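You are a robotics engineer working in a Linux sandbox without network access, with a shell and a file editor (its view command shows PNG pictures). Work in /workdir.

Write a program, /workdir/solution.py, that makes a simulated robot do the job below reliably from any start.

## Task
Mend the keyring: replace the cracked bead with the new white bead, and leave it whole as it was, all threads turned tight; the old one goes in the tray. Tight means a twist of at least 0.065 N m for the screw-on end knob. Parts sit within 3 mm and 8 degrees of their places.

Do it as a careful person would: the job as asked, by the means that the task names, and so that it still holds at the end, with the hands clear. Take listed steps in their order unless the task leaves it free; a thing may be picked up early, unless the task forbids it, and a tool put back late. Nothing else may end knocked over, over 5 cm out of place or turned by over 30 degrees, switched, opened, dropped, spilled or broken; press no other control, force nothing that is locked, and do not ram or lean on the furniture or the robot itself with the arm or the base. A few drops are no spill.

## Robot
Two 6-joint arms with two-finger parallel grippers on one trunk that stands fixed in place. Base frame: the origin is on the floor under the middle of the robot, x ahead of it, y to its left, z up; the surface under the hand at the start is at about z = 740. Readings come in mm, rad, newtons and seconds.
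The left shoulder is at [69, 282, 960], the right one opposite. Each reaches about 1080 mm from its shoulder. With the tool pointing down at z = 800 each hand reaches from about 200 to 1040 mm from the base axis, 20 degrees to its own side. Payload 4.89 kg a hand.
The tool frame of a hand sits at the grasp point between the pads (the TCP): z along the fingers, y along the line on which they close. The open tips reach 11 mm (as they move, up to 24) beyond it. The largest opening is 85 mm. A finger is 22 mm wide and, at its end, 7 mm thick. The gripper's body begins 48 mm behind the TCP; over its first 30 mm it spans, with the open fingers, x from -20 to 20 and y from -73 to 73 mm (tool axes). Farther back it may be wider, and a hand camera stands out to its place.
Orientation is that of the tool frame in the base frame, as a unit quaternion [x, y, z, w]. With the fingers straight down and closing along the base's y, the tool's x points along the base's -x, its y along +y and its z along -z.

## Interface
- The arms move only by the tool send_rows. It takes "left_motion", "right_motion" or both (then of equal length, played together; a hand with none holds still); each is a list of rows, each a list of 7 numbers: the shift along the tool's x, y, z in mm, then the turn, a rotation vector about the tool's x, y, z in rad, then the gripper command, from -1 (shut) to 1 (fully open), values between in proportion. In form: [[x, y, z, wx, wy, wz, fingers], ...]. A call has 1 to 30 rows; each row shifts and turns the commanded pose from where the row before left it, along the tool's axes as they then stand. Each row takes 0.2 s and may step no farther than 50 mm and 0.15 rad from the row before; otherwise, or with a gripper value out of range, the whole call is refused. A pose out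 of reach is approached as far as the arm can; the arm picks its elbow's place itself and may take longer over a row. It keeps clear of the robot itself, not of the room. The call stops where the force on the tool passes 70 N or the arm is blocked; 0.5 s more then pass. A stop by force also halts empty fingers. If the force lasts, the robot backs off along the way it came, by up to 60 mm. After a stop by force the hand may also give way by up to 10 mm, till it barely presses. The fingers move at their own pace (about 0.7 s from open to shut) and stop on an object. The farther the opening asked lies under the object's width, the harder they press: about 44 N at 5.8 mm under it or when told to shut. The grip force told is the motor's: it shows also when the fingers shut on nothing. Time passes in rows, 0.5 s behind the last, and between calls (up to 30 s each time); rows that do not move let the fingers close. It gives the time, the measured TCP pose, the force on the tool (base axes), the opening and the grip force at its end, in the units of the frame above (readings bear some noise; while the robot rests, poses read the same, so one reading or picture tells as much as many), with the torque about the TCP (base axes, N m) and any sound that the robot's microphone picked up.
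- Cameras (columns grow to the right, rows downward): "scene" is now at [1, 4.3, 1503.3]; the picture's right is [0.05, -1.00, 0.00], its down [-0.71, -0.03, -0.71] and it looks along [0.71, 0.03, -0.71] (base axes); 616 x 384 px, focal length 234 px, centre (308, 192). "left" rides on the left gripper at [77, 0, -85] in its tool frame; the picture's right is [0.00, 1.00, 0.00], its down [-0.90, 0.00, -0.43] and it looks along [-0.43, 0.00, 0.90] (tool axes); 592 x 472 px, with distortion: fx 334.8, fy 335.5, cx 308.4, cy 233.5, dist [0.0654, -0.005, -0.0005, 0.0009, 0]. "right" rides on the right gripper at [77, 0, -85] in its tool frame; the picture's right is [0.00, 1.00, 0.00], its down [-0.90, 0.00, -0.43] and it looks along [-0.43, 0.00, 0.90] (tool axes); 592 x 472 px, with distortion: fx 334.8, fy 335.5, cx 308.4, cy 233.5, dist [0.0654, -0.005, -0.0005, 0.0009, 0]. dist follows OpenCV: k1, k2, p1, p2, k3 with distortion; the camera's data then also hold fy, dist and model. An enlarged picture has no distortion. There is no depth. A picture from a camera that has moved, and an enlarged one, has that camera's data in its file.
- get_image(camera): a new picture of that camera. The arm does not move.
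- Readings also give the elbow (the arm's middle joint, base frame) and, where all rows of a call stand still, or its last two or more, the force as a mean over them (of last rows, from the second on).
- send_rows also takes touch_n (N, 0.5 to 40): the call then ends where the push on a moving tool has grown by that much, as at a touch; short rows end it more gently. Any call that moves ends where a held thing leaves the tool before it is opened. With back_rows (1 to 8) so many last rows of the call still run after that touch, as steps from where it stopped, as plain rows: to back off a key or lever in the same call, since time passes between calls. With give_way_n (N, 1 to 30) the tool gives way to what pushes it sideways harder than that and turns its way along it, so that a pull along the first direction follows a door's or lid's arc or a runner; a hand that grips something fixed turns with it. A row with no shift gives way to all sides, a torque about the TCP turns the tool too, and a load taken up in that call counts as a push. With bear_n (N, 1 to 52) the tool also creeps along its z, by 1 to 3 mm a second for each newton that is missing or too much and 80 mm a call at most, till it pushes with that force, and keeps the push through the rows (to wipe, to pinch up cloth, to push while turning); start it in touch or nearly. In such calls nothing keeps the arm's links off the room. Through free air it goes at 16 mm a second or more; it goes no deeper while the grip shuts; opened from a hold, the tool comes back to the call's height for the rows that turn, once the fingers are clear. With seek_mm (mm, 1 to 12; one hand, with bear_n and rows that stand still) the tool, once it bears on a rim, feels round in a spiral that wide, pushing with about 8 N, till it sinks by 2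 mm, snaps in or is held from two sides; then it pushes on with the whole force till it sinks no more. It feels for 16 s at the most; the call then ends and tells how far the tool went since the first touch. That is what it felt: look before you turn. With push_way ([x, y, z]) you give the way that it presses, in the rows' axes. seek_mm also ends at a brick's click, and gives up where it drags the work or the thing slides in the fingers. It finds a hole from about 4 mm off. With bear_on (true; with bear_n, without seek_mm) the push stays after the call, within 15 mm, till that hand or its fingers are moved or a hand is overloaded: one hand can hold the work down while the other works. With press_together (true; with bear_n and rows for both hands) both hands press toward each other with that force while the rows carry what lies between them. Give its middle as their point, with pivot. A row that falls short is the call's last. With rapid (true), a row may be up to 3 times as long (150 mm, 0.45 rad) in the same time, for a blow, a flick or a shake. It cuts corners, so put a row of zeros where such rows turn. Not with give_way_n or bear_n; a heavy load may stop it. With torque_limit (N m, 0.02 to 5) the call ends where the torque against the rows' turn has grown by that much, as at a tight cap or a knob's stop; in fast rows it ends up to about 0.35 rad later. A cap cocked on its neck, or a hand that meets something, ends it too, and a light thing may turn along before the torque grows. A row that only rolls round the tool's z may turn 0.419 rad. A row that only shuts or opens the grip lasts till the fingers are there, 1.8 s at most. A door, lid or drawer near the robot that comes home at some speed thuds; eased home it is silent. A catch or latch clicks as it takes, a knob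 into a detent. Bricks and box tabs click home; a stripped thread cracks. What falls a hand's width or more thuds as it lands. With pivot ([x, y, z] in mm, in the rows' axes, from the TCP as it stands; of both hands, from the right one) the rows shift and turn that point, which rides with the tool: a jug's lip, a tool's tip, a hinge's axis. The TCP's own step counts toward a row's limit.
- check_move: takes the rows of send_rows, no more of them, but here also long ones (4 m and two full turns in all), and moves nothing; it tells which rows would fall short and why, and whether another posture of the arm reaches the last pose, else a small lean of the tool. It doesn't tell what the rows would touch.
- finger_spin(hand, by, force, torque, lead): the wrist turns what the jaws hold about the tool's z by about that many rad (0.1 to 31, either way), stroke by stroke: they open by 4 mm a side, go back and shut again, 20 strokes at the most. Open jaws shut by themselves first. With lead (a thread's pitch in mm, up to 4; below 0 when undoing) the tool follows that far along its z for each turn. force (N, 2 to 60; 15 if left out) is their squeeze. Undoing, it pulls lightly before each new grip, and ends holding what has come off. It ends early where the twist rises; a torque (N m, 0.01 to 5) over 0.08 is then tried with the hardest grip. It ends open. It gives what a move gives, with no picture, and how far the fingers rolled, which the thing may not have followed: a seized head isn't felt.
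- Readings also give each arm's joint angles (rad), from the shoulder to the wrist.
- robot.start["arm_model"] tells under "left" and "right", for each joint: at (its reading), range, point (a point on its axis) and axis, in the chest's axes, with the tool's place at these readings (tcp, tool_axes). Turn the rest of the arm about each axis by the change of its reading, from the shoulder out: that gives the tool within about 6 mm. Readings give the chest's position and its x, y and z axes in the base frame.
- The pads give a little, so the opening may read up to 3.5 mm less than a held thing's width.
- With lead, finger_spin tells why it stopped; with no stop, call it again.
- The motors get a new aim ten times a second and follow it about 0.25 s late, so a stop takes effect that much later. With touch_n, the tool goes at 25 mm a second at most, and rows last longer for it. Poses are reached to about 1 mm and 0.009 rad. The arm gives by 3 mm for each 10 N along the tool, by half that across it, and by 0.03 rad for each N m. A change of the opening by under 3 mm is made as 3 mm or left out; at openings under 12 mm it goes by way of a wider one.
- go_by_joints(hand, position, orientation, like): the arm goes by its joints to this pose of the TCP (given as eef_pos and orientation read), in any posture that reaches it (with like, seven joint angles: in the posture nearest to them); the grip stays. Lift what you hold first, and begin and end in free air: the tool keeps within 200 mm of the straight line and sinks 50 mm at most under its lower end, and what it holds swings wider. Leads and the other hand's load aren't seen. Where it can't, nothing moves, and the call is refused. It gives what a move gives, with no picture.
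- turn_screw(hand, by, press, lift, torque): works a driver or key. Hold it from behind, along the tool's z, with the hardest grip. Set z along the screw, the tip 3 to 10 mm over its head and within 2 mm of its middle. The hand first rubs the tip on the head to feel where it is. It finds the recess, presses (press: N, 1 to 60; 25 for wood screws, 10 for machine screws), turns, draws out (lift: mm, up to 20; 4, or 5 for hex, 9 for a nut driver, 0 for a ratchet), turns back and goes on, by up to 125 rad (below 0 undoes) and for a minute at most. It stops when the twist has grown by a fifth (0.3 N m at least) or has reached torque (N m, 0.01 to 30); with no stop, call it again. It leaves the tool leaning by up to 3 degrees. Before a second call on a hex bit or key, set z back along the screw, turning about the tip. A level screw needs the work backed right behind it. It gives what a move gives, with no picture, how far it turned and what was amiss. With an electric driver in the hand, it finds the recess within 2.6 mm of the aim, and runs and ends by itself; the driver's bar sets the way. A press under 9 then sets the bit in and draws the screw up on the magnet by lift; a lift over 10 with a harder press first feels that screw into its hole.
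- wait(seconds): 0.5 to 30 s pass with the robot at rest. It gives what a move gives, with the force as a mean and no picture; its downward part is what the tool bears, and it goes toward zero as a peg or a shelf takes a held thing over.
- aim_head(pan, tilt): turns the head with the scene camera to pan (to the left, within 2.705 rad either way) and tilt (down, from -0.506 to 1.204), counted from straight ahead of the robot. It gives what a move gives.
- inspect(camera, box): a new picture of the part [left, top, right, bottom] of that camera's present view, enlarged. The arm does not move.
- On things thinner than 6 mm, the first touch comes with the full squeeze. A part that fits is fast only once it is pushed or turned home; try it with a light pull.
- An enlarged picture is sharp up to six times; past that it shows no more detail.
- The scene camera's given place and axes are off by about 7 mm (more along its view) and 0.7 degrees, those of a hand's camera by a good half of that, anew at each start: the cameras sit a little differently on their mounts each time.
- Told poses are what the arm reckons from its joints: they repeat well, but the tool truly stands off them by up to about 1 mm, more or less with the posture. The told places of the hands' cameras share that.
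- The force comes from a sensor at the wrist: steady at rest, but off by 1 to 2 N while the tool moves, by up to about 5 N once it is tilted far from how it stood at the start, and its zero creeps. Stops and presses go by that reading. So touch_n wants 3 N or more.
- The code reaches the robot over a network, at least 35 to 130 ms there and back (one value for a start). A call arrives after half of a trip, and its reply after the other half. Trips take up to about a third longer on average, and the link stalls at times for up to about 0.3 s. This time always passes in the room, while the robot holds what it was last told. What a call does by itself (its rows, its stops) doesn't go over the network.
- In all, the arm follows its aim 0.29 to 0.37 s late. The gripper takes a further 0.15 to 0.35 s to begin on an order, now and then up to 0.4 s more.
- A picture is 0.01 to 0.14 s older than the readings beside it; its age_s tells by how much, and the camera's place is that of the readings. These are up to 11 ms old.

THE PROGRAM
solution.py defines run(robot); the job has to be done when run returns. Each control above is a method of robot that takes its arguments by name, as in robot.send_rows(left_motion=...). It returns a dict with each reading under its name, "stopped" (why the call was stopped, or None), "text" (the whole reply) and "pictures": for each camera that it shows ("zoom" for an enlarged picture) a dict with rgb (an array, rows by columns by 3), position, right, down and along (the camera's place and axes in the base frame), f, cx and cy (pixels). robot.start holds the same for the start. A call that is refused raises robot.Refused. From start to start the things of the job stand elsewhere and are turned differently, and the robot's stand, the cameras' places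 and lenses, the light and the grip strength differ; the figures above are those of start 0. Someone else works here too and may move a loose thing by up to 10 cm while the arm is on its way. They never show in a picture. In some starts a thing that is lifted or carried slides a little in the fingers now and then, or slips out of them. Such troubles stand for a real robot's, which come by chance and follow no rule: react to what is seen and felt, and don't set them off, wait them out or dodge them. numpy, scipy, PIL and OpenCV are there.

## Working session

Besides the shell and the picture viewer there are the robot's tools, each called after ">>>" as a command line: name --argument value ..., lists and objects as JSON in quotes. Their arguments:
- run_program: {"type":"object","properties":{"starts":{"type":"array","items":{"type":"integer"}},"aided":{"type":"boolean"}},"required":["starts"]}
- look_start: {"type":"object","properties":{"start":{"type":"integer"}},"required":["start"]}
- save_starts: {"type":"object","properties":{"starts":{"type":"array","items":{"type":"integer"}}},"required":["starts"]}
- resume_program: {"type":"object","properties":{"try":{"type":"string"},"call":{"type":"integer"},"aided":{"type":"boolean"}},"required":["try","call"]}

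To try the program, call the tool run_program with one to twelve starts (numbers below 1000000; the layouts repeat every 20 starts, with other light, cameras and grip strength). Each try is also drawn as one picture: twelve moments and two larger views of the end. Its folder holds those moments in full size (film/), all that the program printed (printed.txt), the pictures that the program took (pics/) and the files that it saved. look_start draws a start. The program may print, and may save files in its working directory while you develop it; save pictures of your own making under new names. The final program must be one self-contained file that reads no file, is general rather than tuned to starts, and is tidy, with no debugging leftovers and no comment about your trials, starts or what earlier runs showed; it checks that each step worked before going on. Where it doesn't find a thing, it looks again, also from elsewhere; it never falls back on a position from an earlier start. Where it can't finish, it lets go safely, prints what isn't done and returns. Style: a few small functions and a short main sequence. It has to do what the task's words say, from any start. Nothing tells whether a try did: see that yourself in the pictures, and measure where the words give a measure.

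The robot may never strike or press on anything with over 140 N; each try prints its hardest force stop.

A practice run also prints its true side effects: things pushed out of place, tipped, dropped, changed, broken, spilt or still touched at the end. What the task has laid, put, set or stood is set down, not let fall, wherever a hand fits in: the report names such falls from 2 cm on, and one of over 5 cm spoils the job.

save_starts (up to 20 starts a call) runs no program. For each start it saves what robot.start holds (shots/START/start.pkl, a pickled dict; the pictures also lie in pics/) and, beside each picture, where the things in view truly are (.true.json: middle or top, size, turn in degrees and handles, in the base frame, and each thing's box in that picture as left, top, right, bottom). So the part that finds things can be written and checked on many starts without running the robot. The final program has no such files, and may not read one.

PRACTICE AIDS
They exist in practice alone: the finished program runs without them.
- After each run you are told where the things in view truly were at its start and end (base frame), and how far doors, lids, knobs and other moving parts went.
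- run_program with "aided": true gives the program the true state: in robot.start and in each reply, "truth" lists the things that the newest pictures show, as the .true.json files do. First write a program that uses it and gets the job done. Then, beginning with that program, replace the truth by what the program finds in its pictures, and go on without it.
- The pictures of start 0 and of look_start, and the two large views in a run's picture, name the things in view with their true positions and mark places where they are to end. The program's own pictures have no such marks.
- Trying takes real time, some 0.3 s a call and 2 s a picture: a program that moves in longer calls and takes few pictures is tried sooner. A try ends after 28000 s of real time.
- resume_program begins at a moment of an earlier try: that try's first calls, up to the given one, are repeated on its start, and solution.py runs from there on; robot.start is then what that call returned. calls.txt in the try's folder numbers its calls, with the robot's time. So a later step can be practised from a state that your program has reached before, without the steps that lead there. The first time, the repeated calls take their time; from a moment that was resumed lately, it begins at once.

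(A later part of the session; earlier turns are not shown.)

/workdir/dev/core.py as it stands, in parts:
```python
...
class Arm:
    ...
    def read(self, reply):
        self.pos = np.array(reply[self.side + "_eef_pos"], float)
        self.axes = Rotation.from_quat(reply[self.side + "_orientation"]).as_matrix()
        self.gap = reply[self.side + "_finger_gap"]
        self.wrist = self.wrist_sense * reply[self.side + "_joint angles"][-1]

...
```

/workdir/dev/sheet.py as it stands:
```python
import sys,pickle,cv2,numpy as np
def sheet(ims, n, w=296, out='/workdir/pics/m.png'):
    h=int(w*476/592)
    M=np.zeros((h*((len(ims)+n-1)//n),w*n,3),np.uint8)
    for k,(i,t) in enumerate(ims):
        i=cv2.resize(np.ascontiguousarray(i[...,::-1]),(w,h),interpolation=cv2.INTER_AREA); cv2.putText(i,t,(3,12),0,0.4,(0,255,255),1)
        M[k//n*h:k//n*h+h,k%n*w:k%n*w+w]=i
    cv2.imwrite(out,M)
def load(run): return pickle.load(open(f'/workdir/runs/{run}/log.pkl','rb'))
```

>>> run_program --starts '[400,401,409,405,408,412,416,418]' --aided true

```text
start 400: the program ran to its end; ended at 573 s after 360 calls; force stops 0; side effects: none; picture: runs/032_start400/film.png
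truly, at the start (base frame, mm): keyring bar middle [752.0, 2.0, 805.0], turned 0.0 degrees; large blue bicone middle [752.0, 2.0, 792.0], turned 0.0 degrees; white bead middle [647.0, -73.0, 756.0], turned -19.0 degrees; tray top [902.0, -3.0, 752.0], turned 0.0 degrees; keyring leaflet middle [698.0, 271.0, 873.0], turned 1.0 degrees; green bead middle [602.0, -58.0, 756.0], turned 0.0 degrees; yellow bead middle [577.0, -3.0, 756.0], turned 0.0 degrees; mending board middle [752.0, -38.0, 747.0], turned 0.0 degrees; slotted keyring holder middle [752.0, 2.0, 764.0], turned 0.0 degrees
truly, at the end (base frame, mm): keyring bar middle [752.0, 2.0, 805.0], turned -2.0 degrees; large blue bicone middle [752.0, 2.0, 792.0], turned -2.0 degrees; gold rondelle middle [752.0, 2.0, 805.0], turned -2.0 degrees; white bead middle [751.0, 2.0, 817.0], turned -26.0 degrees; gold rondelle middle [752.0, 2.0, 830.0], turned -68.0 degrees; large blue bicone middle [752.0, 2.0, 843.0], turned 85.0 degrees; screw-on end knob middle [752.0, 2.0, 858.0], turned 154.0 degrees; cracked bead middle [900.0, -4.0, 760.0], turned 16.0 degrees; tray top [902.0, -3.0, 752.0], turned 0.0 degrees; green bead middle [602.0, -58.0, 756.0], turned 0.0 degrees; yellow bead middle [577.0, -3.0, 756.0], turned 0.0 degrees; slotted keyring holder middle [752.0, 2.0, 764.0], turned 0.0 degrees; mending board middle [752.0, -38.0, 747.0], turned 0.0 degrees; tray middle [902.0, -3.0, 758.0], turned 0.0 degrees; keyring leaflet middle [698.0, 271.0, 873.0], turned 1.0 degrees
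The park end knob 17 -0.6
The park bicone 19 -0.0
The park rondelle 12 0.7
Trying again: the white bead has moved.
The keyring is mended and the cracked bead is in the tray.

start 401: the program ran to its end; ended at 579 s after 360 calls; force stops 0; side effects: none; picture: runs/032_start401/film.png
truly, at the start (base frame, mm): keyring bar middle [802.0, 52.0, 805.0], turned 0.0 degrees; large blue bicone middle [802.0, 52.0, 792.0], turned 0.0 degrees; gold rondelle middle [802.0, 52.0, 805.0], turned 0.0 degrees; white bead middle [710.0, 4.0, 756.0], turned 135.0 degrees; gold rondelle middle [802.0, 52.0, 830.0], turned 0.0 degrees; large blue bicone middle [802.0, 52.0, 843.0], turned 0.0 degrees; screw-on end knob middle [802.0, 52.0, 858.0], turned 0.0 degrees; cracked bead middle [802.0, 52.0, 817.0], turned 0.0 degrees; tray top [952.0, 47.0, 752.0], turned 0.0 degrees; green bead middle [652.0, -8.0, 756.0], turned 0.0 degrees; yellow bead middle [627.0, 47.0, 756.0], turned 0.0 degrees; mending board middle [802.0, 12.0, 747.0], turned 0.0 degrees; slotted keyring holder middle [802.0, 52.0, 764.0], turned 0.0 degrees; keyring leaflet middle [827.0, 298.0, 873.0], turned 4.0 degrees
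truly, at the end (base frame, mm): keyring bar middle [801.0, 52.0, 805.0], turned 1.0 degrees; large blue bicone middle [801.0, 51.0, 792.0], turned 1.0 degrees; gold rondelle middle [801.0, 51.0, 805.0], turned 0.0 degrees; white bead middle [801.0, 52.0, 817.0], turned 133.0 degrees; gold rondelle middle [800.0, 52.0, 830.0], turned 71.0 degrees; large blue bicone middle [800.0, 52.0, 843.0], turned 87.0 degrees; screw-on end knob middle [801.0, 52.0, 858.0], turned 28.0 degrees; cracked bead middle [955.0, 44.0, 760.0], turned 14.0 degrees; tray top [952.0, 47.0, 752.0], turned 0.0 degrees; green bead middle [652.0, -8.0, 756.0], turned 0.0 degrees; yellow bead middle [627.0, 47.0, 756.0], turned 0.0 degrees; slotted keyring holder middle [802.0, 52.0, 764.0], turned 0.0 degrees; mending board middle [802.0, 12.0, 747.0], turned 0.0 degrees; tray middle [952.0, 47.0, 758.0], turned 0.0 degrees; keyring leaflet middle [827.0, 298.0, 873.0], turned 4.0 degrees
The park end knob 18 0.5
The park bicone 15 -0.1
The park rondelle 14 -0.4
The keyring is mended and the cracked bead is in the tray.

start 409: the program ran to its end; ended at 597 s after 375 calls; force stops 0; side effects: none; picture: runs/032_start409/film.png
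truly, at the start (base frame, mm): keyring bar middle [752.0, 2.0, 805.0], turned 0.0 degrees; large blue bicone middle [752.0, 2.0, 792.0], turned 0.0 degrees; gold rondelle middle [752.0, 2.0, 805.0], turned 0.0 degrees; white bead middle [559.0, -71.0, 756.0], turned 79.0 degrees; gold rondelle middle [752.0, 2.0, 830.0], turned 0.0 degrees; large blue bicone middle [752.0, 2.0, 843.0], turned 0.0 degrees; screw-on end knob middle [752.0, 2.0, 858.0], turned 0.0 degrees; cracked bead middle [752.0, 2.0, 817.0], turned 0.0 degrees; tray top [902.0, -3.0, 752.0], turned 0.0 degrees; keyring leaflet middle [663.0, 249.0, 873.0], turned 6.0 degrees; green bead middle [602.0, -58.0, 756.0], turned 0.0 degrees; yellow bead middle [577.0, -3.0, 756.0], turned 0.0 degrees; mending board middle [752.0, -38.0, 747.0], turned 0.0 degrees; slotted keyring holder middle [752.0, 2.0, 764.0], turned 0.0 degrees
truly, at the end (base frame, mm): keyring bar middle [751.0, 2.0, 805.0], turned 0.0 degrees; large blue bicone middle [751.0, 2.0, 792.0], turned 0.0 degrees; gold rondelle middle [751.0, 3.0, 805.0], turned 0.0 degrees; white bead middle [751.0, 3.0, 817.0], turned 77.0 degrees; gold rondelle middle [750.0, 2.0, 830.0], turned -86.0 degrees; large blue bicone middle [751.0, 3.0, 843.0], turned -85.0 degrees; screw-on end knob middle [751.0, 2.0, 858.0], turned -173.0 degrees; cracked bead middle [901.0, -4.0, 760.0], turned 13.0 degrees; tray top [902.0, -3.0, 752.0], turned 0.0 degrees; green bead middle [602.0, -58.0, 756.0], turned 0.0 degrees; yellow bead middle [577.0, -3.0, 756.0], turned 0.0 degrees; slotted keyring holder middle [752.0, 2.0, 764.0], turned 0.0 degrees; mending board middle [752.0, -38.0, 747.0], turned 0.0 degrees; keyring leaflet middle [663.0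, 249.0, 873.0], turned 6.0 degrees; tray middle [902.0, -3.0, 758.0], turned 0.0 degrees
The park end knob 20 -0.0
The park bicone 13 0.1
The park rondelle 13 0.2
Trying again: the rondelle has slid in the fingers.
The keyring is mended and the cracked bead is in the tray.

start 405: the program ran to its end; ended at 561 s after 361 calls; force stops 0; side effects: none; picture: runs/032_start405/film.png
truly, at the start (base frame, mm): keyring bar middle [802.0, 52.0, 805.0], turned 0.0 degrees; large blue bicone middle [802.0, 52.0, 792.0], turned 0.0 degrees; gold rondelle middle [802.0, 52.0, 805.0], turned 0.0 degrees; white bead middle [598.0, 3.0, 756.0], turned -59.0 degrees; gold rondelle middle [802.0, 52.0, 830.0], turned 0.0 degrees; large blue bicone middle [802.0, 52.0, 843.0], turned 0.0 degrees; screw-on end knob middle [802.0, 52.0, 858.0], turned 0.0 degrees; cracked bead middle [802.0, 52.0, 817.0], turned 0.0 degrees; tray top [952.0, 47.0, 752.0], turned 0.0 degrees; keyring leaflet middle [729.0, 316.0, 873.0], turned -3.0 degrees; yellow bead middle [627.0, 47.0, 756.0], turned 0.0 degrees; green bead middle [652.0, -8.0, 756.0], turned 0.0 degrees
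truly, at the end (base frame, mm): keyring bar middle [801.0, 52.0, 805.0], turned -1.0 degrees; large blue bicone middle [801.0, 52.0, 792.0], turned -1.0 degrees; gold rondelle middle [801.0, 52.0, 805.0], turned -1.0 degrees; white bead middle [801.0, 52.0, 817.0], turned -63.0 degrees; gold rondelle middle [801.0, 52.0, 830.0], turned 27.0 degrees; large blue bicone middle [801.0, 52.0, 843.0], turned -52.0 degrees; screw-on end knob middle [801.0, 52.0, 858.0], turned 7.0 degrees; cracked bead middle [955.0, 45.0, 760.0], turned 13.0 degrees; tray top [952.0, 47.0, 752.0], turned 0.0 degrees; green bead middle [652.0, -8.0, 756.0], turned 0.0 degrees; yellow bead middle [627.0, 47.0, 756.0], turned 0.0 degrees; slotted keyring holder middle [802.0, 52.0, 764.0], turned 0.0 degrees; mending board middle [802.0, 12.0, 747.0], turned 0.0 degrees; tray middle [952.0, 47.0, 758.0], turned 0.0 degrees; keyring leaflet middle [729.0, 316.0, 873.0], turned -3.0 degrees
The park end knob 12 0.1
The park bicone 21 0.7
The park rondelle 19 0.3
Trying again: the place is out of reach.
The keyring is mended and the cracked bead is in the tray.

start 408: the program ran to its end; ended at 615 s after 361 calls; force stops 0; side effects: none; picture: runs/032_start408/film.png
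truly, at the start (base frame, mm): keyring bar middle [752.0, 2.0, 805.0], turned 0.0 degrees; large blue bicone middle [752.0, 2.0, 792.0], turned 0.0 degrees; gold rondelle middle [752.0, 2.0, 805.0], turned 0.0 degrees; white bead middle [661.0, -93.0, 756.0], turned -138.0 degrees; gold rondelle middle [752.0, 2.0, 830.0], turned 0.0 degrees; large blue bicone middle [752.0, 2.0, 843.0], turned 0.0 degrees; screw-on end knob middle [752.0, 2.0, 858.0], turned 0.0 degrees; cracked bead middle [752.0, 2.0, 817.0], turned 0.0 degrees; tray top [902.0, -3.0, 752.0], turned 0.0 degrees; green bead middle [602.0, -58.0, 756.0], turned 0.0 degrees; yellow bead middle [577.0, -3.0, 756.0], turned 0.0 degrees; keyring leaflet middle [825.0, 234.0, 873.0], turned -2.0 degrees; mending board middle [752.0, -38.0, 747.0], turned 0.0 degrees
truly, at the end (base frame, mm): keyring bar middle [751.0, 2.0, 805.0], turned -1.0 degrees; large blue bicone middle [751.0, 2.0, 792.0], turned -1.0 degrees; white bead middle [750.0, 2.0, 817.0], turned -142.0 degrees; gold rondelle middle [750.0, 2.0, 830.0], turned 54.0 degrees; large blue bicone middle [750.0, 2.0, 843.0], turned 0.0 degrees; screw-on end knob middle [751.0, 2.0, 858.0], turned 31.0 degrees; cracked bead middle [900.0, -3.0, 760.0], turned 39.0 degrees; tray top [902.0, -3.0, 752.0], turned 0.0 degrees; green bead middle [602.0, -58.0, 756.0], turned 0.0 degrees; yellow bead middle [577.0, -3.0, 756.0], turned 0.0 degrees; slotted keyring holder middle [752.0, 2.0, 764.0], turned 0.0 degrees; mending board middle [752.0, -38.0, 747.0], turned 0.0 degrees; tray middle [902.0, -3.0, 758.0], turned 0.0 degrees; keyring leaflet middle [825.0, 234.0, 873.0], turned -2.0 degrees
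The park end knob 16 0.2
The park bicone 17 -0.0
Trying again: something lies under the bicone.
The park rondelle 14 -0.6
Trying again: the end knob has moved.
The keyring is mended and the cracked bead is in the tray.

start 412: the program ran to its end; ended at 641 s after 373 calls; force stops 0; side effects: none; picture: runs/032_start412/film.png
truly, at the start (base frame, mm): keyring bar middle [752.0, 2.0, 805.0], turned 0.0 degrees; large blue bicone middle [752.0, 2.0, 792.0], turned 0.0 degrees; gold rondelle middle [752.0, 2.0, 805.0], turned 0.0 degrees; white bead middle [555.0, -40.0, 756.0], turned 86.0 degrees; cracked bead middle [752.0, 2.0, 817.0], turned 0.0 degrees; tray top [902.0, -3.0, 752.0], turned 0.0 degrees; keyring leaflet middle [824.0, 249.0, 873.0], turned 8.0 degrees; yellow bead middle [577.0, -3.0, 756.0], turned 0.0 degrees; slotted keyring holder middle [752.0, 2.0, 764.0], turned 0.0 degrees
truly, at the end (base frame, mm): keyring bar middle [751.0, 2.0, 805.0], turned 0.0 degrees; large blue bicone middle [751.0, 2.0, 792.0], turned 0.0 degrees; gold rondelle middle [751.0, 2.0, 805.0], turned 0.0 degrees; white bead middle [751.0, 3.0, 817.0], turned 84.0 degrees; gold rondelle middle [751.0, 3.0, 830.0], turned -60.0 degrees; large blue bicone middle [751.0, 3.0, 843.0], turned 70.0 degrees; screw-on end knob middle [751.0, 2.0, 858.0], turned 57.0 degrees; cracked bead middle [900.0, -5.0, 760.0], turned 16.0 degrees; tray top [902.0, -3.0, 752.0], turned 0.0 degrees; green bead middle [602.0, -58.0, 756.0], turned 0.0 degrees; yellow bead middle [577.0, -3.0, 756.0], turned 0.0 degrees; slotted keyring holder middle [752.0, 2.0, 764.0], turned 0.0 degrees; mending board middle [752.0, -38.0, 747.0], turned 0.0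 degrees; tray middle [902.0, -3.0, 758.0], turned 0.0 degrees; keyring leaflet middle [824.0, 249.0, 873.0], turned 8.0 degrees
The park end knob 21 0.7
The park bicone 13 -0.4
The park rondelle 11 0.4
Trying again: the rondelle has slid in the fingers.
The keyring is mended and the cracked bead is in the tray.

start 416: the program ran to its end; ended at 582 s after 354 calls; force stops 0; side effects: none; picture: runs/032_start416/film.png
truly, at the start (base frame, mm): keyring bar middle [752.0, 2.0, 805.0], turned 0.0 degrees; large blue bicone middle [752.0, 2.0, 792.0], turned 0.0 degrees; gold rondelle middle [752.0, 2.0, 805.0], turned 0.0 degrees; white bead middle [610.0, -93.0, 756.0], turned 5.0 degrees; gold rondelle middle [752.0, 2.0, 830.0], turned 0.0 degrees; large blue bicone middle [752.0, 2.0, 843.0], turned 0.0 degrees; screw-on end knob middle [752.0, 2.0, 858.0], turned 0.0 degrees; cracked bead middle [752.0, 2.0, 817.0], turned 0.0 degrees; tray top [902.0, -3.0, 752.0], turned 0.0 degrees; keyring leaflet middle [754.0, 250.0, 873.0], turned -1.0 degrees; yellow bead middle [577.0, -3.0, 756.0], turned 0.0 degrees; slotted keyring holder middle [752.0, 2.0, 764.0], turned 0.0 degrees; green bead middle [602.0, -58.0, 756.0], turned 0.0 degrees; mending board middle [752.0, -38.0, 747.0], turned 0.0 degrees
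truly, at the end (base frame, mm): keyring bar middle [753.0, 2.0, 805.0], turned 1.0 degrees; large blue bicone middle [753.0, 2.0, 792.0], turned 1.0 degrees; gold rondelle middle [753.0, 2.0, 805.0], turned 0.0 degrees; white bead middle [752.0, 2.0, 817.0], turned 3.0 degrees; gold rondelle middle [752.0, 3.0, 830.0], turned -60.0 degrees; large blue bicone middle [752.0, 2.0, 843.0], turned 71.0 degrees; screw-on end knob middle [753.0, 2.0, 858.0], turned 32.0 degrees; cracked bead middle [902.0, -4.0, 760.0], turned 16.0 degrees; tray top [902.0, -3.0, 752.0], turned 0.0 degrees; green bead middle [602.0, -58.0, 756.0], turned 0.0 degrees; yellow bead middle [577.0, -3.0, 756.0], turned 0.0 degrees; slotted keyring holder middle [752.0, 2.0, 764.0], turned 0.0 degrees; mending board middle [752.0, -38.0, 747.0], turned 0.0 degrees; tray middle [902.0, -3.0, 758.0], turned 0.0 degrees; keyring leaflet middle [754.0, 250.0, 873.0], turned -1.0 degrees
The park end knob 17 0.6
The park bicone 19 -0.3
The park rondelle 19 0.5
The keyring is mended and the cracked bead is in the tray.

start 418: the program ran to its end; ended at 579 s after 344 calls; force stops 0; side effects: none; picture: runs/032_start418/film.png
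truly, at the start (base frame, mm): keyring bar middle [752.0, 2.0, 805.0], turned 0.0 degrees; large blue bicone middle [752.0, 2.0, 792.0], turned 0.0 degrees; white bead middle [640.0, -68.0, 756.0], turned -85.0 degrees; cracked bead middle [752.0, 2.0, 817.0], turned 0.0 degrees; tray top [902.0, -3.0, 752.0], turned 0.0 degrees; keyring leaflet middle [659.0, 248.0, 873.0], turned -8.0 degrees; yellow bead middle [577.0, -3.0, 756.0], turned 0.0 degrees; green bead middle [602.0, -58.0, 756.0], turned 0.0 degrees; slotted keyring holder middle [752.0, 2.0, 764.0], turned 0.0 degrees; mending board middle [752.0, -38.0, 747.0], turned 0.0 degrees
truly, at the end (base frame, mm): keyring bar middle [753.0, 2.0, 805.0], turned -1.0 degrees; large blue bicone middle [753.0, 2.0, 792.0], turned -1.0 degrees; gold rondelle middle [753.0, 2.0, 805.0], turned -2.0 degrees; white bead middle [752.0, 2.0, 817.0], turned -89.0 degrees; gold rondelle middle [753.0, 2.0, 830.0], turned 69.0 degrees; large blue bicone middle [752.0, 2.0, 843.0], turned 54.0 degrees; screw-on end knob middle [753.0, 2.0, 858.0], turned 179.0 degrees; cracked bead middle [901.0, -5.0, 760.0], turned 14.0 degrees; tray top [902.0, -3.0, 752.0], turned 0.0 degrees; green bead middle [602.0, -58.0, 756.0], turned 0.0 degrees; yellow bead middle [577.0, -3.0, 756.0], turned 0.0 degrees; slotted keyring holder middle [752.0, 2.0, 764.0], turned 0.0 degrees; mending board middle [752.0, -38.0, 747.0], turned 0.0 degrees; keyring leaflet middle [659.0, 248.0, 873.0], turned -8.0 degrees; tray middle [902.0, -3.0, 758.0], turned 0.0 degrees
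The park end knob 17 -0.4
The park bicone 19 -0.6
The park rondelle 17 -0.4
The keyring is mended and the cracked bead is in the tray.
```

```bash
cd /workdir; python - <<'E'
import re,glob
a=[]
for f in sorted(glob.glob('/workdir/runs/02[789]_*/out.txt')+glob.glob('/workdir/runs/03*_*/out.txt')):
    t=open(f).read()
    p=re.findall(r'thread\(end knob\) -> None.*yaw (\S+)',t); s=re.findall(r'stroke\(-1.10.*yaw (\S+)',t)
    if p and s: a.append(round((float(p[-1])-float(s[-1]))%360))
print(len(a),sorted(a))
E
cp dev/core.py dev/core_v5.py; cp dev/core.py solution.py; python -m pyflakes solution.py 2>&1 | head; python -c "import solution"; wc -l solution.py
```

```text
43 [107, 111, 111, 112, 113, 113, 113, 116, 117, 117, 118, 118, 118, 118, 119, 119, 119, 119, 120, 120, 120, 121, 121, 121, 122, 122, 122, 123, 123, 124, 125, 126, 126, 127, 127, 127, 127, 129, 130, 130, 132, 133, 134]
python3.13: No module named pyflakes
836 solution.py
```

>>> run_program --starts '[6000,6021,6042,6063,6084,6105,6126,6147,6168,6189,6210,6231]'

```text
start 6000: the program ran to its end; ended at 684 s after 419 calls; force stops 0; side effects: none; picture: runs/033_start6000/film.png
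truly, at the start (base frame, mm): keyring bar middle [752.0, 2.0, 805.0], turned 0.0 degrees; large blue bicone middle [752.0, 2.0, 792.0], turned 0.0 degrees; gold rondelle middle [752.0, 2.0, 805.0], turned 0.0 degrees; white bead middle [647.0, -73.0, 756.0], turned -19.0 degrees; gold rondelle middle [752.0, 2.0, 830.0], turned 0.0 degrees; large blue bicone middle [752.0, 2.0, 843.0], turned 0.0 degrees; screw-on end knob middle [752.0, 2.0, 858.0], turned 0.0 degrees; cracked bead middle [752.0, 2.0, 817.0], turned 0.0 degrees; tray top [902.0, -3.0, 752.0], turned 0.0 degrees; keyring leaflet middle [698.0, 271.0, 873.0], turned 1.0 degrees; green bead middle [602.0, -58.0, 756.0], turned 0.0 degrees; yellow bead middle [577.0, -3.0, 756.0], turned 0.0 degrees; slotted keyring holder middle [752.0, 2.0, 764.0], turned 0.0 degrees; mending board middle [752.0, -38.0, 747.0], turned 0.0 degrees
truly, at the end (base frame, mm): keyring bar middle [753.0, 2.0, 805.0], turned 1.0 degrees; large blue bicone middle [753.0, 2.0, 792.0], turned 1.0 degrees; gold rondelle middle [753.0, 2.0, 805.0], turned 1.0 degrees; white bead middle [753.0, 2.0, 817.0], turned -24.0 degrees; gold rondelle middle [752.0, 2.0, 830.0], turned 1.0 degrees; large blue bicone middle [753.0, 2.0, 843.0], turned -22.0 degrees; screw-on end knob middle [753.0, 2.0, 858.0], turned 113.0 degrees; cracked bead middle [901.0, -4.0, 760.0], turned 39.0 degrees; tray top [902.0, -3.0, 752.0], turned 0.0 degrees; green bead middle [602.0, -58.0, 756.0], turned 0.0 degrees; yellow bead middle [577.0, -3.0, 756.0], turned 0.0 degrees; slotted keyring holder middle [752.0, 2.0, 764.0], turned 0.0 degrees; mending board middle [752.0, -38.0, 747.0], turned 0.0 degrees; tray middle [902.0, -3.0, 758.0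], turned 0.0 degrees; keyring leaflet middle [698.0, 271.0, 873.0], turned 1.0 degrees
Trying again: the bicone has moved.
The keyring is mended and the cracked bead is in the tray.

start 6021: the program ran to its end; ended at 595 s after 383 calls; force stops 0; side effects: none; picture: runs/033_start6021/film.png
truly, at the start (base frame, mm): keyring bar middle [802.0, 52.0, 805.0], turned 0.0 degrees; large blue bicone middle [802.0, 52.0, 792.0], turned 0.0 degrees; gold rondelle middle [802.0, 52.0, 805.0], turned 0.0 degrees; white bead middle [710.0, 4.0, 756.0], turned 135.0 degrees; cracked bead middle [802.0, 52.0, 817.0], turned 0.0 degrees; tray top [952.0, 47.0, 752.0], turned 0.0 degrees; keyring leaflet middle [827.0, 298.0, 873.0], turned 4.0 degrees; green bead middle [652.0, -8.0, 756.0], turned 0.0 degrees; yellow bead middle [627.0, 47.0, 756.0], turned 0.0 degrees
truly, at the end (base frame, mm): keyring bar middle [801.0, 52.0, 805.0], turned 1.0 degrees; large blue bicone middle [801.0, 52.0, 792.0], turned 1.0 degrees; gold rondelle middle [801.0, 52.0, 805.0], turned 1.0 degrees; white bead middle [801.0, 52.0, 817.0], turned 134.0 degrees; gold rondelle middle [801.0, 52.0, 830.0], turned 113.0 degrees; large blue bicone middle [801.0, 52.0, 843.0], turned 2.0 degrees; screw-on end knob middle [801.0, 52.0, 858.0], turned 103.0 degrees; cracked bead middle [956.0, 48.0, 760.0], turned 36.0 degrees; tray top [952.0, 47.0, 752.0], turned 0.0 degrees; green bead middle [652.0, -8.0, 756.0], turned 0.0 degrees; yellow bead middle [627.0, 47.0, 756.0], turned 0.0 degrees; slotted keyring holder middle [802.0, 52.0, 764.0], turned 0.0 degrees; mending board middle [802.0, 12.0, 747.0], turned 0.0 degrees; tray middle [952.0, 47.0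, 758.0], turned 0.0 degrees; keyring leaflet middle [827.0, 298.0, 873.0], turned 4.0 degrees
Trying again: stopped in row 9 (right hand): the held thing left the tool; the commanded pose is now the measured one.
The keyring is mended and the cracked bead is in the tray.

start 6042: the program ran to its end; ended at 547 s after 342 calls; force stops 0; side effects: none; picture: runs/033_start6042/film.png
truly, at the start (base frame, mm): keyring bar middle [752.0, 2.0, 805.0], turned 0.0 degrees; large blue bicone middle [752.0, 2.0, 792.0], turned 0.0 degrees; gold rondelle middle [752.0, 2.0, 805.0], turned 0.0 degrees; white bead middle [561.0, -51.0, 756.0], turned -37.0 degrees; gold rondelle middle [752.0, 2.0, 830.0], turned 0.0 degrees; large blue bicone middle [752.0, 2.0, 843.0], turned 0.0 degrees; screw-on end knob middle [752.0, 2.0, 858.0], turned 0.0 degrees; cracked bead middle [752.0, 2.0, 817.0], turned 0.0 degrees; tray top [902.0, -3.0, 752.0], turned 0.0 degrees; keyring leaflet middle [796.0, 269.0, 873.0], turned 7.0 degrees; slotted keyring holder middle [752.0, 2.0, 764.0], turned 0.0 degrees; yellow bead middle [577.0, -3.0, 756.0], turned 0.0 degrees; mending board middle [752.0, -38.0, 747.0], turned 0.0 degrees; green bead middle [602.0, -58.0, 756.0], turned 0.0 degrees; tray middle [902.0, -3.0, 758.0], turned 0.0 degrees
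truly, at the end (base frame, mm): keyring bar middle [752.0, 2.0, 805.0], turned -2.0 degrees; large blue bicone middle [752.0, 2.0, 792.0], turned -2.0 degrees; gold rondelle middle [752.0, 2.0, 805.0], turned -2.0 degrees; white bead middle [752.0, 2.0, 817.0], turned -41.0 degrees; gold rondelle middle [752.0, 2.0, 830.0], turned -2.0 degrees; large blue bicone middle [752.0, 2.0, 843.0], turned -2.0 degrees; screw-on end knob middle [752.0, 2.0, 858.0], turned 108.0 degrees; cracked bead middle [899.0, -5.0, 760.0], turned 38.0 degrees; tray top [902.0, -3.0, 752.0], turned 0.0 degrees; green bead middle [602.0, -58.0, 756.0], turned 0.0 degrees; yellow bead middle [577.0, -3.0, 756.0], turned 0.0 degrees; slotted keyring holder middle [752.0, 2.0, 764.0], turned 0.0 degrees; mending board middle [752.0, -38.0, 747.0], turned 0.0 degrees; tray middle [902.0, -3.0, 758.0], turned 0.0 degrees; keyring leaflet middle [796.0, 269.0, 873.0], turned 7.0 degrees
The keyring is mended and the cracked bead is in the tray.

start 6063: the program ran to its end; ended at 584 s after 345 calls; force stops 0; side effects: none; picture: runs/033_start6063/film.png
truly, at the start (base frame, mm): keyring bar middle [752.0, 2.0, 805.0], turned 0.0 degrees; large blue bicone middle [752.0, 2.0, 792.0], turned 0.0 degrees; gold rondelle middle [752.0, 2.0, 805.0], turned 0.0 degrees; white bead middle [627.0, -3.0, 756.0], turned 0.0 degrees; gold rondelle middle [752.0, 2.0, 830.0], turned 0.0 degrees; large blue bicone middle [752.0, 2.0, 843.0], turned 0.0 degrees; screw-on end knob middle [752.0, 2.0, 858.0], turned 0.0 degrees; cracked bead middle [752.0, 2.0, 817.0], turned 0.0 degrees; tray top [902.0, -3.0, 752.0], turned 0.0 degrees; keyring leaflet middle [694.0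, 265.0, 873.0], turned 13.0 degrees; green bead middle [602.0, -58.0, 756.0], turned 0.0 degrees; yellow bead middle [577.0, -3.0, 756.0], turned 0.0 degrees; mending board middle [752.0, -38.0, 747.0], turned 0.0 degrees; slotted keyring holder middle [752.0, 2.0, 764.0], turned 0.0 degrees
truly, at the end (base frame, mm): keyring bar middle [751.0, 2.0, 805.0], turned 2.0 degrees; large blue bicone middle [751.0, 2.0, 792.0], turned 1.0 degrees; gold rondelle middle [751.0, 3.0, 805.0], turned 1.0 degrees; white bead middle [751.0, 2.0, 817.0], turned -1.0 degrees; gold rondelle middle [751.0, 2.0, 830.0], turned 1.0 degrees; large blue bicone middle [751.0, 2.0, 843.0], turned 1.0 degrees; screw-on end knob middle [751.0, 2.0, 858.0], turned 99.0 degrees; cracked bead middle [900.0, -5.0, 760.0], turned 17.0 degrees; tray top [902.0, -3.0, 752.0], turned 0.0 degrees; green bead middle [602.0, -58.0, 756.0], turned 0.0 degrees; yellow bead middle [577.0, -3.0, 756.0], turned 0.0 degrees; slotted keyring holder middle [752.0, 2.0, 764.0], turned 0.0 degrees; mending board middle [752.0, -38.0, 747.0], turned 0.0 degrees; tray middle [902.0, -3.0, 758.0], turned 0.0 degrees; keyring leaflet middle [694.0, 265.0, 873.0], turned 13.0 degrees
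The keyring is mended and the cracked bead is in the tray.

start 6084: the program ran to its end; ended at 561 s after 354 calls; force stops 0; side effects: none; picture: runs/033_start6084/film.png
truly, at the start (base frame, mm): keyring bar middle [802.0, 52.0, 805.0], turned 0.0 degrees; large blue bicone middle [802.0, 52.0, 792.0], turned 0.0 degrees; gold rondelle middle [802.0, 52.0, 805.0], turned 0.0 degrees; white bead middle [703.0, -52.0, 756.0], turned -115.0 degrees; gold rondelle middle [802.0, 52.0, 830.0], turned 0.0 degrees; large blue bicone middle [802.0, 52.0, 843.0], turned 0.0 degrees; screw-on end knob middle [802.0, 52.0, 858.0], turned 0.0 degrees; cracked bead middle [802.0, 52.0, 817.0], turned 0.0 degrees; tray top [952.0, 47.0, 752.0], turned 0.0 degrees; keyring leaflet middle [750.0, 287.0, 873.0], turned -3.0 degrees; green bead middle [652.0, -8.0, 756.0], turned 0.0 degrees; yellow bead middle [627.0, 47.0, 756.0], turned 0.0 degrees; slotted keyring holder middle [802.0, 52.0, 764.0], turned 0.0 degrees
truly, at the end (base frame, mm): keyring bar middle [801.0, 52.0, 805.0], turned 1.0 degrees; large blue bicone middle [801.0, 52.0, 792.0], turned 2.0 degrees; gold rondelle middle [801.0, 52.0, 805.0], turned 1.0 degrees; white bead middle [801.0, 53.0, 817.0], turned -114.0 degrees; gold rondelle middle [801.0, 52.0, 830.0], turned 1.0 degrees; large blue bicone middle [801.0, 53.0, 843.0], turned 3.0 degrees; screw-on end knob middle [801.0, 52.0, 858.0], turned 92.0 degrees; cracked bead middle [955.0, 47.0, 760.0], turned 14.0 degrees; tray top [952.0, 47.0, 752.0], turned 0.0 degrees; green bead middle [652.0, -8.0, 756.0], turned 0.0 degrees; yellow bead middle [627.0, 47.0, 756.0], turned 0.0 degrees; slotted keyring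 holder middle [802.0, 52.0, 764.0], turned 0.0 degrees; mending board middle [802.0, 12.0, 747.0], turned 0.0 degrees; keyring leaflet middle [750.0, 287.0, 873.0], turned -3.0 degrees; tray middle [952.0, 47.0, 758.0], turned 0.0 degrees
The keyring is mended and the cracked bead is in the tray.

start 6105: the program ran to its end; ended at 583 s after 362 calls; force stops 0; side effects: none; picture: runs/033_start6105/film.png
truly, at the start (base frame, mm): keyring bar middle [802.0, 52.0, 805.0], turned 0.0 degrees; large blue bicone middle [802.0, 52.0, 792.0], turned 0.0 degrees; gold rondelle middle [802.0, 52.0, 805.0], turned 0.0 degrees; white bead middle [598.0, 3.0, 756.0], turned -59.0 degrees; gold rondelle middle [802.0, 52.0, 830.0], turned 0.0 degrees; large blue bicone middle [802.0, 52.0, 843.0], turned 0.0 degrees; screw-on end knob middle [802.0, 52.0, 858.0], turned 0.0 degrees; cracked bead middle [802.0, 52.0, 817.0], turned 0.0 degrees; tray top [952.0, 47.0, 752.0], turned 0.0 degrees; keyring leaflet middle [729.0, 315.0, 873.0], turned -3.0 degrees; yellow bead middle [627.0, 47.0, 756.0], turned 0.0 degrees; green bead middle [652.0, -8.0, 756.0], turned 0.0 degrees; mending board middle [802.0, 12.0, 747.0], turned 0.0 degrees
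truly, at the end (base frame, mm): keyring bar middle [801.0, 52.0, 805.0], turned -2.0 degrees; large blue bicone middle [801.0, 52.0, 792.0], turned -1.0 degrees; gold rondelle middle [801.0, 53.0, 805.0], turned -2.0 degrees; white bead middle [801.0, 53.0, 817.0], turned -63.0 degrees; gold rondelle middle [800.0, 52.0, 830.0], turned 0.0 degrees; large blue bicone middle [800.0, 52.0, 843.0], turned -1.0 degrees; screw-on end knob middle [801.0, 52.0, 858.0], turned 93.0 degrees; cracked bead middle [952.0, 51.0, 760.0], turned 37.0 degrees; tray top [952.0, 47.0, 752.0], turned 0.0 degrees; green bead middle [652.0, -8.0, 756.0], turned 0.0 degrees; yellow bead middle [627.0, 47.0, 756.0], turned 0.0 degrees; slotted keyring holder middle [802.0, 52.0, 764.0], turned 0.0 degrees; mending board middle [802.0, 12.0, 747.0], turned 0.0 degrees; keyring leaflet middle [729.0, 315.0, 873.0], turned -3.0 degrees; tray middle [952.0, 47.0, 758.0], turned 0.0 degrees
The keyring is mended and the cracked bead is in the tray.

start 6126: the program ran to its end; ended at 582 s after 387 calls; force stops 0; side effects: none; picture: runs/033_start6126/film.png
truly, at the start (base frame, mm): keyring bar middle [852.0, 52.0, 805.0], turned 0.0 degrees; large blue bicone middle [852.0, 52.0, 792.0], turned 0.0 degrees; gold rondelle middle [852.0, 52.0, 805.0], turned 0.0 degrees; white bead middle [743.0, -26.0, 756.0], turned -47.0 degrees; gold rondelle middle [852.0, 52.0, 830.0], turned 0.0 degrees; large blue bicone middle [852.0, 52.0, 843.0], turned 0.0 degrees; screw-on end knob middle [852.0, 52.0, 858.0], turned 0.0 degrees; cracked bead middle [852.0, 52.0, 817.0], turned 0.0 degrees; tray top [1002.0, 47.0, 752.0], turned 0.0 degrees; yellow bead middle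 [677.0, 47.0, 756.0], turned 0.0 degrees
truly, at the end (base frame, mm): keyring bar middle [851.0, 52.0, 805.0], turned -1.0 degrees; large blue bicone middle [851.0, 52.0, 792.0], turned -1.0 degrees; gold rondelle middle [851.0, 53.0, 805.0], turned -1.0 degrees; white bead middle [851.0, 52.0, 817.0], turned -50.0 degrees; gold rondelle middle [851.0, 53.0, 830.0], turned -2.0 degrees; large blue bicone middle [851.0, 53.0, 843.0], turned -2.0 degrees; screw-on end knob middle [851.0, 52.0, 858.0], turned 143.0 degrees; cracked bead middle [1005.0, 49.0, 760.0], turned 18.0 degrees; tray top [1002.0, 47.0, 752.0], turned 0.0 degrees; yellow bead middle [677.0, 47.0, 756.0], turned 0.0 degrees; slotted keyring holder middle [852.0, 52.0, 764.0], turned 0.0 degrees; green bead middle [702.0, -8.0, 756.0], turned 0.0 degrees; keyring leaflet middle [892.0, 288.0, 873.0], turned 5.0 degrees; mending board middle [852.0, 12.0, 747.0], turned 0.0 degrees; tray middle [1002.0, 47.0, 758.0], turned 0.0 degrees
The keyring is mended and the cracked bead is in the tray.

start 6147: the program ran to its end; ended at 592 s after 342 calls; force stops 0; side effects: none; picture: runs/033_start6147/film.png
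truly, at the start (base frame, mm): keyring bar middle [752.0, 2.0, 805.0], turned 0.0 degrees; large blue bicone middle [752.0, 2.0, 792.0], turned 0.0 degrees; gold rondelle middle [752.0, 2.0, 805.0], turned 0.0 degrees; white bead middle [594.0, -92.0, 756.0], turned -7.0 degrees; gold rondelle middle [752.0, 2.0, 830.0], turned 0.0 degrees; large blue bicone middle [752.0, 2.0, 843.0], turned 0.0 degrees; screw-on end knob middle [752.0, 2.0, 858.0], turned 0.0 degrees; cracked bead middle [752.0, 2.0, 817.0], turned 0.0 degrees; tray top [902.0, -3.0, 752.0], turned 0.0 degrees; keyring leaflet middle [660.0, 235.0, 873.0], turned 1.0 degrees; green bead middle [602.0, -58.0, 756.0], turned 0.0 degrees; yellow bead middle [577.0, -3.0, 756.0], turned 0.0 degrees; mending board middle [752.0, -38.0, 747.0], turned 0.0 degrees; slotted keyring holder middle [752.0, 2.0, 764.0], turned 0.0 degrees
truly, at the end (base frame, mm): keyring bar middle [751.0, 2.0, 805.0], turned -2.0 degrees; large blue bicone middle [751.0, 2.0, 792.0], turned -2.0 degrees; gold rondelle middle [751.0, 2.0, 805.0], turned -2.0 degrees; white bead middle [750.0, 2.0, 817.0], turned -18.0 degrees; gold rondelle middle [751.0, 2.0, 830.0], turned -1.0 degrees; large blue bicone middle [751.0, 2.0, 843.0], turned -1.0 degrees; screw-on end knob middle [751.0, 2.0, 858.0], turned 103.0 degrees; cracked bead middle [901.0, -4.0, 760.0], turned 16.0 degrees; tray top [902.0, -3.0, 752.0], turned 0.0 degrees; green bead middle [602.0, -58.0, 756.0], turned 0.0 degrees; yellow bead middle [577.0, -3.0, 756.0], turned 0.0 degrees; slotted keyring holder middle [752.0, 2.0, 764.0], turned 0.0 degrees; mending board middle [752.0, -38.0, 747.0], turned 0.0 degrees; keyring leaflet middle [660.0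, 235.0, 873.0], turned 1.0 degrees; tray middle [902.0, -3.0, 758.0], turned 0.0 degrees
The keyring is mended and the cracked bead is in the tray.

start 6168: the program ran to its end; ended at 568 s after 342 calls; force stops 0; side effects: none; picture: runs/033_start6168/film.png
truly, at the start (base frame, mm): keyring bar middle [752.0, 2.0, 805.0], turned 0.0 degrees; large blue bicone middle [752.0, 2.0, 792.0], turned 0.0 degrees; white bead middle [661.0, -93.0, 756.0], turned -138.0 degrees; tray top [902.0, -3.0, 752.0], turned 0.0 degrees; green bead middle [602.0, -58.0, 756.0], turned 0.0 degrees; yellow bead middle [577.0, -3.0, 756.0], turned 0.0 degrees; keyring leaflet middle [825.0, 234.0, 873.0], turned -2.0 degrees
truly, at the end (base frame, mm): keyring bar middle [751.0, 2.0, 805.0], turned -1.0 degrees; large blue bicone middle [751.0, 2.0, 792.0], turned -1.0 degrees; gold rondelle middle [751.0, 2.0, 805.0], turned -1.0 degrees; white bead middle [750.0, 2.0, 817.0], turned -145.0 degrees; gold rondelle middle [750.0, 2.0, 830.0], turned -1.0 degrees; large blue bicone middle [750.0, 2.0, 843.0], turned -2.0 degrees; screw-on end knob middle [751.0, 2.0, 858.0], turned 94.0 degrees; cracked bead middle [899.0, -4.0, 760.0], turned 38.0 degrees; tray top [902.0, -3.0, 752.0], turned 0.0 degrees; green bead middle [602.0, -58.0, 756.0], turned 0.0 degrees; yellow bead middle [577.0, -3.0, 756.0], turned 0.0 degrees; slotted keyring holder middle [752.0, 2.0, 764.0], turned 0.0 degrees; mending board middle [752.0, -38.0, 747.0], turned 0.0 degrees; tray middle [902.0, -3.0, 758.0], turned 0.0 degrees; keyring leaflet middle [825.0, 234.0, 873.0], turned -2.0 degrees
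The keyring is mended and the cracked bead is in the tray.

start 6189: the program ran to its end; ended at 553 s after 344 calls; force stops 0; side effects: none; picture: runs/033_start6189/film.png
truly, at the start (base frame, mm): keyring bar middle [752.0, 2.0, 805.0], turned 0.0 degrees; large blue bicone middle [752.0, 2.0, 792.0], turned 0.0 degrees; gold rondelle middle [752.0, 2.0, 805.0], turned 0.0 degrees; white bead middle [559.0, -71.0, 756.0], turned 79.0 degrees; gold rondelle middle [752.0, 2.0, 830.0], turned 0.0 degrees; large blue bicone middle [752.0, 2.0, 843.0], turned 0.0 degrees; screw-on end knob middle [752.0, 2.0, 858.0], turned 0.0 degrees; cracked bead middle [752.0, 2.0, 817.0], turned 0.0 degrees; tray top [902.0, -3.0, 752.0], turned 0.0 degrees; keyring leaflet middle [663.0, 249.0, 873.0], turned 6.0 degrees; green bead middle [602.0, -58.0, 756.0], turned 0.0 degrees; yellow bead middle [577.0, -3.0, 756.0], turned 0.0 degrees
truly, at the end (base frame, mm): keyring bar middle [751.0, 2.0, 805.0], turned -2.0 degrees; large blue bicone middle [751.0, 2.0, 792.0], turned -2.0 degrees; gold rondelle middle [751.0, 2.0, 805.0], turned -2.0 degrees; white bead middle [750.0, 2.0, 817.0], turned 75.0 degrees; gold rondelle middle [750.0, 2.0, 830.0], turned 1.0 degrees; large blue bicone middle [751.0, 2.0, 843.0], turned 18.0 degrees; screw-on end knob middle [751.0, 2.0, 858.0], turned 104.0 degrees; cracked bead middle [899.0, -4.0, 760.0], turned 17.0 degrees; tray top [902.0, -3.0, 752.0], turned 0.0 degrees; green bead middle [602.0, -58.0, 756.0], turned 0.0 degrees; yellow bead middle [577.0, -3.0, 756.0], turned 0.0 degrees; slotted keyring holder middle [752.0, 2.0, 764.0], turned 0.0 degrees; mending board middle [752.0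, -38.0, 747.0], turned 0.0 degrees; keyring leaflet middle [663.0, 249.0, 873.0], turned 6.0 degrees; tray middle [902.0, -3.0, 758.0], turned 0.0 degrees
The keyring is mended and the cracked bead is in the tray.

start 6210: the program ran to its end; ended at 628 s after 416 calls; force stops 0; side effects: none; picture: runs/033_start6210/film.png
truly, at the start (base frame, mm): keyring bar middle [802.0, 52.0, 805.0], turned 0.0 degrees; large blue bicone middle [802.0, 52.0, 792.0], turned 0.0 degrees; gold rondelle middle [802.0, 52.0, 805.0], turned 0.0 degrees; white bead middle [697.0, 10.0, 756.0], turned -175.0 degrees; gold rondelle middle [802.0, 52.0, 830.0], turned 0.0 degrees; large blue bicone middle [802.0, 52.0, 843.0], turned 0.0 degrees; screw-on end knob middle [802.0, 52.0, 858.0], turned 0.0 degrees; cracked bead middle [802.0, 52.0, 817.0], turned 0.0 degrees; tray top [952.0, 47.0, 752.0], turned 0.0 degrees; keyring leaflet middle [727.0, 312.0, 873.0], turned -5.0 degrees; green bead middle [652.0, -8.0, 756.0], turned 0.0 degrees; yellow bead middle [627.0, 47.0, 756.0], turned 0.0 degrees; slotted keyring holder middle [802.0, 52.0, 764.0], turned 0.0 degrees; mending board middle [802.0, 12.0, 747.0], turned 0.0 degrees
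truly, at the end (base frame, mm): keyring bar middle [802.0, 52.0, 805.0], turned -1.0 degrees; large blue bicone middle [802.0, 52.0, 792.0], turned -2.0 degrees; gold rondelle middle [802.0, 52.0, 805.0], turned -2.0 degrees; white bead middle [802.0, 51.0, 817.0], turned -178.0 degrees; gold rondelle middle [802.0, 52.0, 830.0], turned 19.0 degrees; large blue bicone middle [802.0, 52.0, 843.0], turned -2.0 degrees; screw-on end knob middle [802.0, 52.0, 858.0], turned 96.0 degrees; cracked bead middle [952.0, 48.0, 760.0], turned 52.0 degrees; tray top [952.0, 47.0, 752.0], turned 0.0 degrees; green bead middle [652.0, -8.0, 756.0], turned 0.0 degrees; yellow bead middle [627.0, 47.0, 756.0], turned 0.0 degrees; slotted keyring holder middle [802.0, 52.0, 764.0], turned 0.0 degrees; mending board middle [802.0, 12.0, 747.0], turned 0.0 degrees; keyring leaflet middle [727.0, 312.0, 873.0], turned -5.0 degrees; tray middle [952.0, 47.0, 758.0], turned 0.0 degrees
Trying again: the rondelle has slid in the fingers.
Trying again: the rondelle has slid in the fingers.
The keyring is mended and the cracked bead is in the tray.

start 6231: the program ran to its end; ended at 583 s after 358 calls; force stops 0; side effects: none; picture: runs/033_start6231/film.png
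truly, at the start (base frame, mm): keyring bar middle [752.0, 2.0, 805.0], turned 0.0 degrees; large blue bicone middle [752.0, 2.0, 792.0], turned 0.0 degrees; gold rondelle middle [752.0, 2.0, 805.0], turned 0.0 degrees; white bead middle [650.0, -92.0, 756.0], turned -119.0 degrees; gold rondelle middle [752.0, 2.0, 830.0], turned 0.0 degrees; large blue bicone middle [752.0, 2.0, 843.0], turned 0.0 degrees; screw-on end knob middle [752.0, 2.0, 858.0], turned 0.0 degrees; cracked bead middle [752.0, 2.0, 817.0], turned 0.0 degrees; tray top [902.0, -3.0, 752.0], turned 0.0 degrees; keyring leaflet middle [635.0, 239.0, 873.0], turned 1.0 degrees; yellow bead middle [577.0, -3.0, 756.0], turned 0.0 degrees; green bead middle [602.0, -58.0, 756.0], turned 0.0 degrees; mending board middle [752.0, -38.0, 747.0], turned 0.0 degrees; slotted keyring holder middle [752.0, 2.0, 764.0], turned 0.0 degrees
truly, at the end (base frame, mm): keyring bar middle [751.0, 2.0, 805.0], turned 0.0 degrees; large blue bicone middle [751.0, 2.0, 792.0], turned 0.0 degrees; gold rondelle middle [751.0, 2.0, 805.0], turned 0.0 degrees; white bead middle [750.0, 2.0, 817.0], turned -116.0 degrees; gold rondelle middle [750.0, 2.0, 830.0], turned -5.0 degrees; large blue bicone middle [750.0, 2.0, 843.0], turned -1.0 degrees; screw-on end knob middle [751.0, 2.0, 858.0], turned 101.0 degrees; cracked bead middle [899.0, -4.0, 760.0], turned 40.0 degrees; tray top [902.0, -3.0, 752.0], turned 0.0 degrees; green bead middle [602.0, -58.0, 756.0], turned 0.0 degrees; yellow bead middle [577.0, -3.0, 756.0], turned 0.0 degrees; slotted keyring holder middle [752.0, 2.0, 764.0], turned 0.0 degrees; mending board middle [752.0, -38.0, 747.0], turned 0.0 degrees; keyring leaflet middle [635.0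, 239.0, 873.0], turned 1.0 degrees; tray middle [902.0, -3.0, 758.0], turned 0.0 degrees
Trying again: the end knob has moved.
The keyring is mended and the cracked bead is in the tray.
```

```bash
cd /workdir; cat > dev/t_sl.py <<'E'
import sys,glob,json; sys.path.insert(0,'/workdir/dev')
from sheet import sheet
from core import *
run=sys.argv[1]
files=sorted(glob.glob(f'/workdir/runs/{run}/pics/*_zoom.png'), key=lambda f:int(f.split('/')[-1].split('_')[0]))
print(len(files))
a,b=int(sys.argv[2]),int(sys.argv[3])
sheet([(cv2.imread(f)[...,::-1],f"{i+a}") for i,f in enumerate(files[a:b])],8,180)
E
python dev/t_sl.py 033_start6210 40 80
```

```text
89
```

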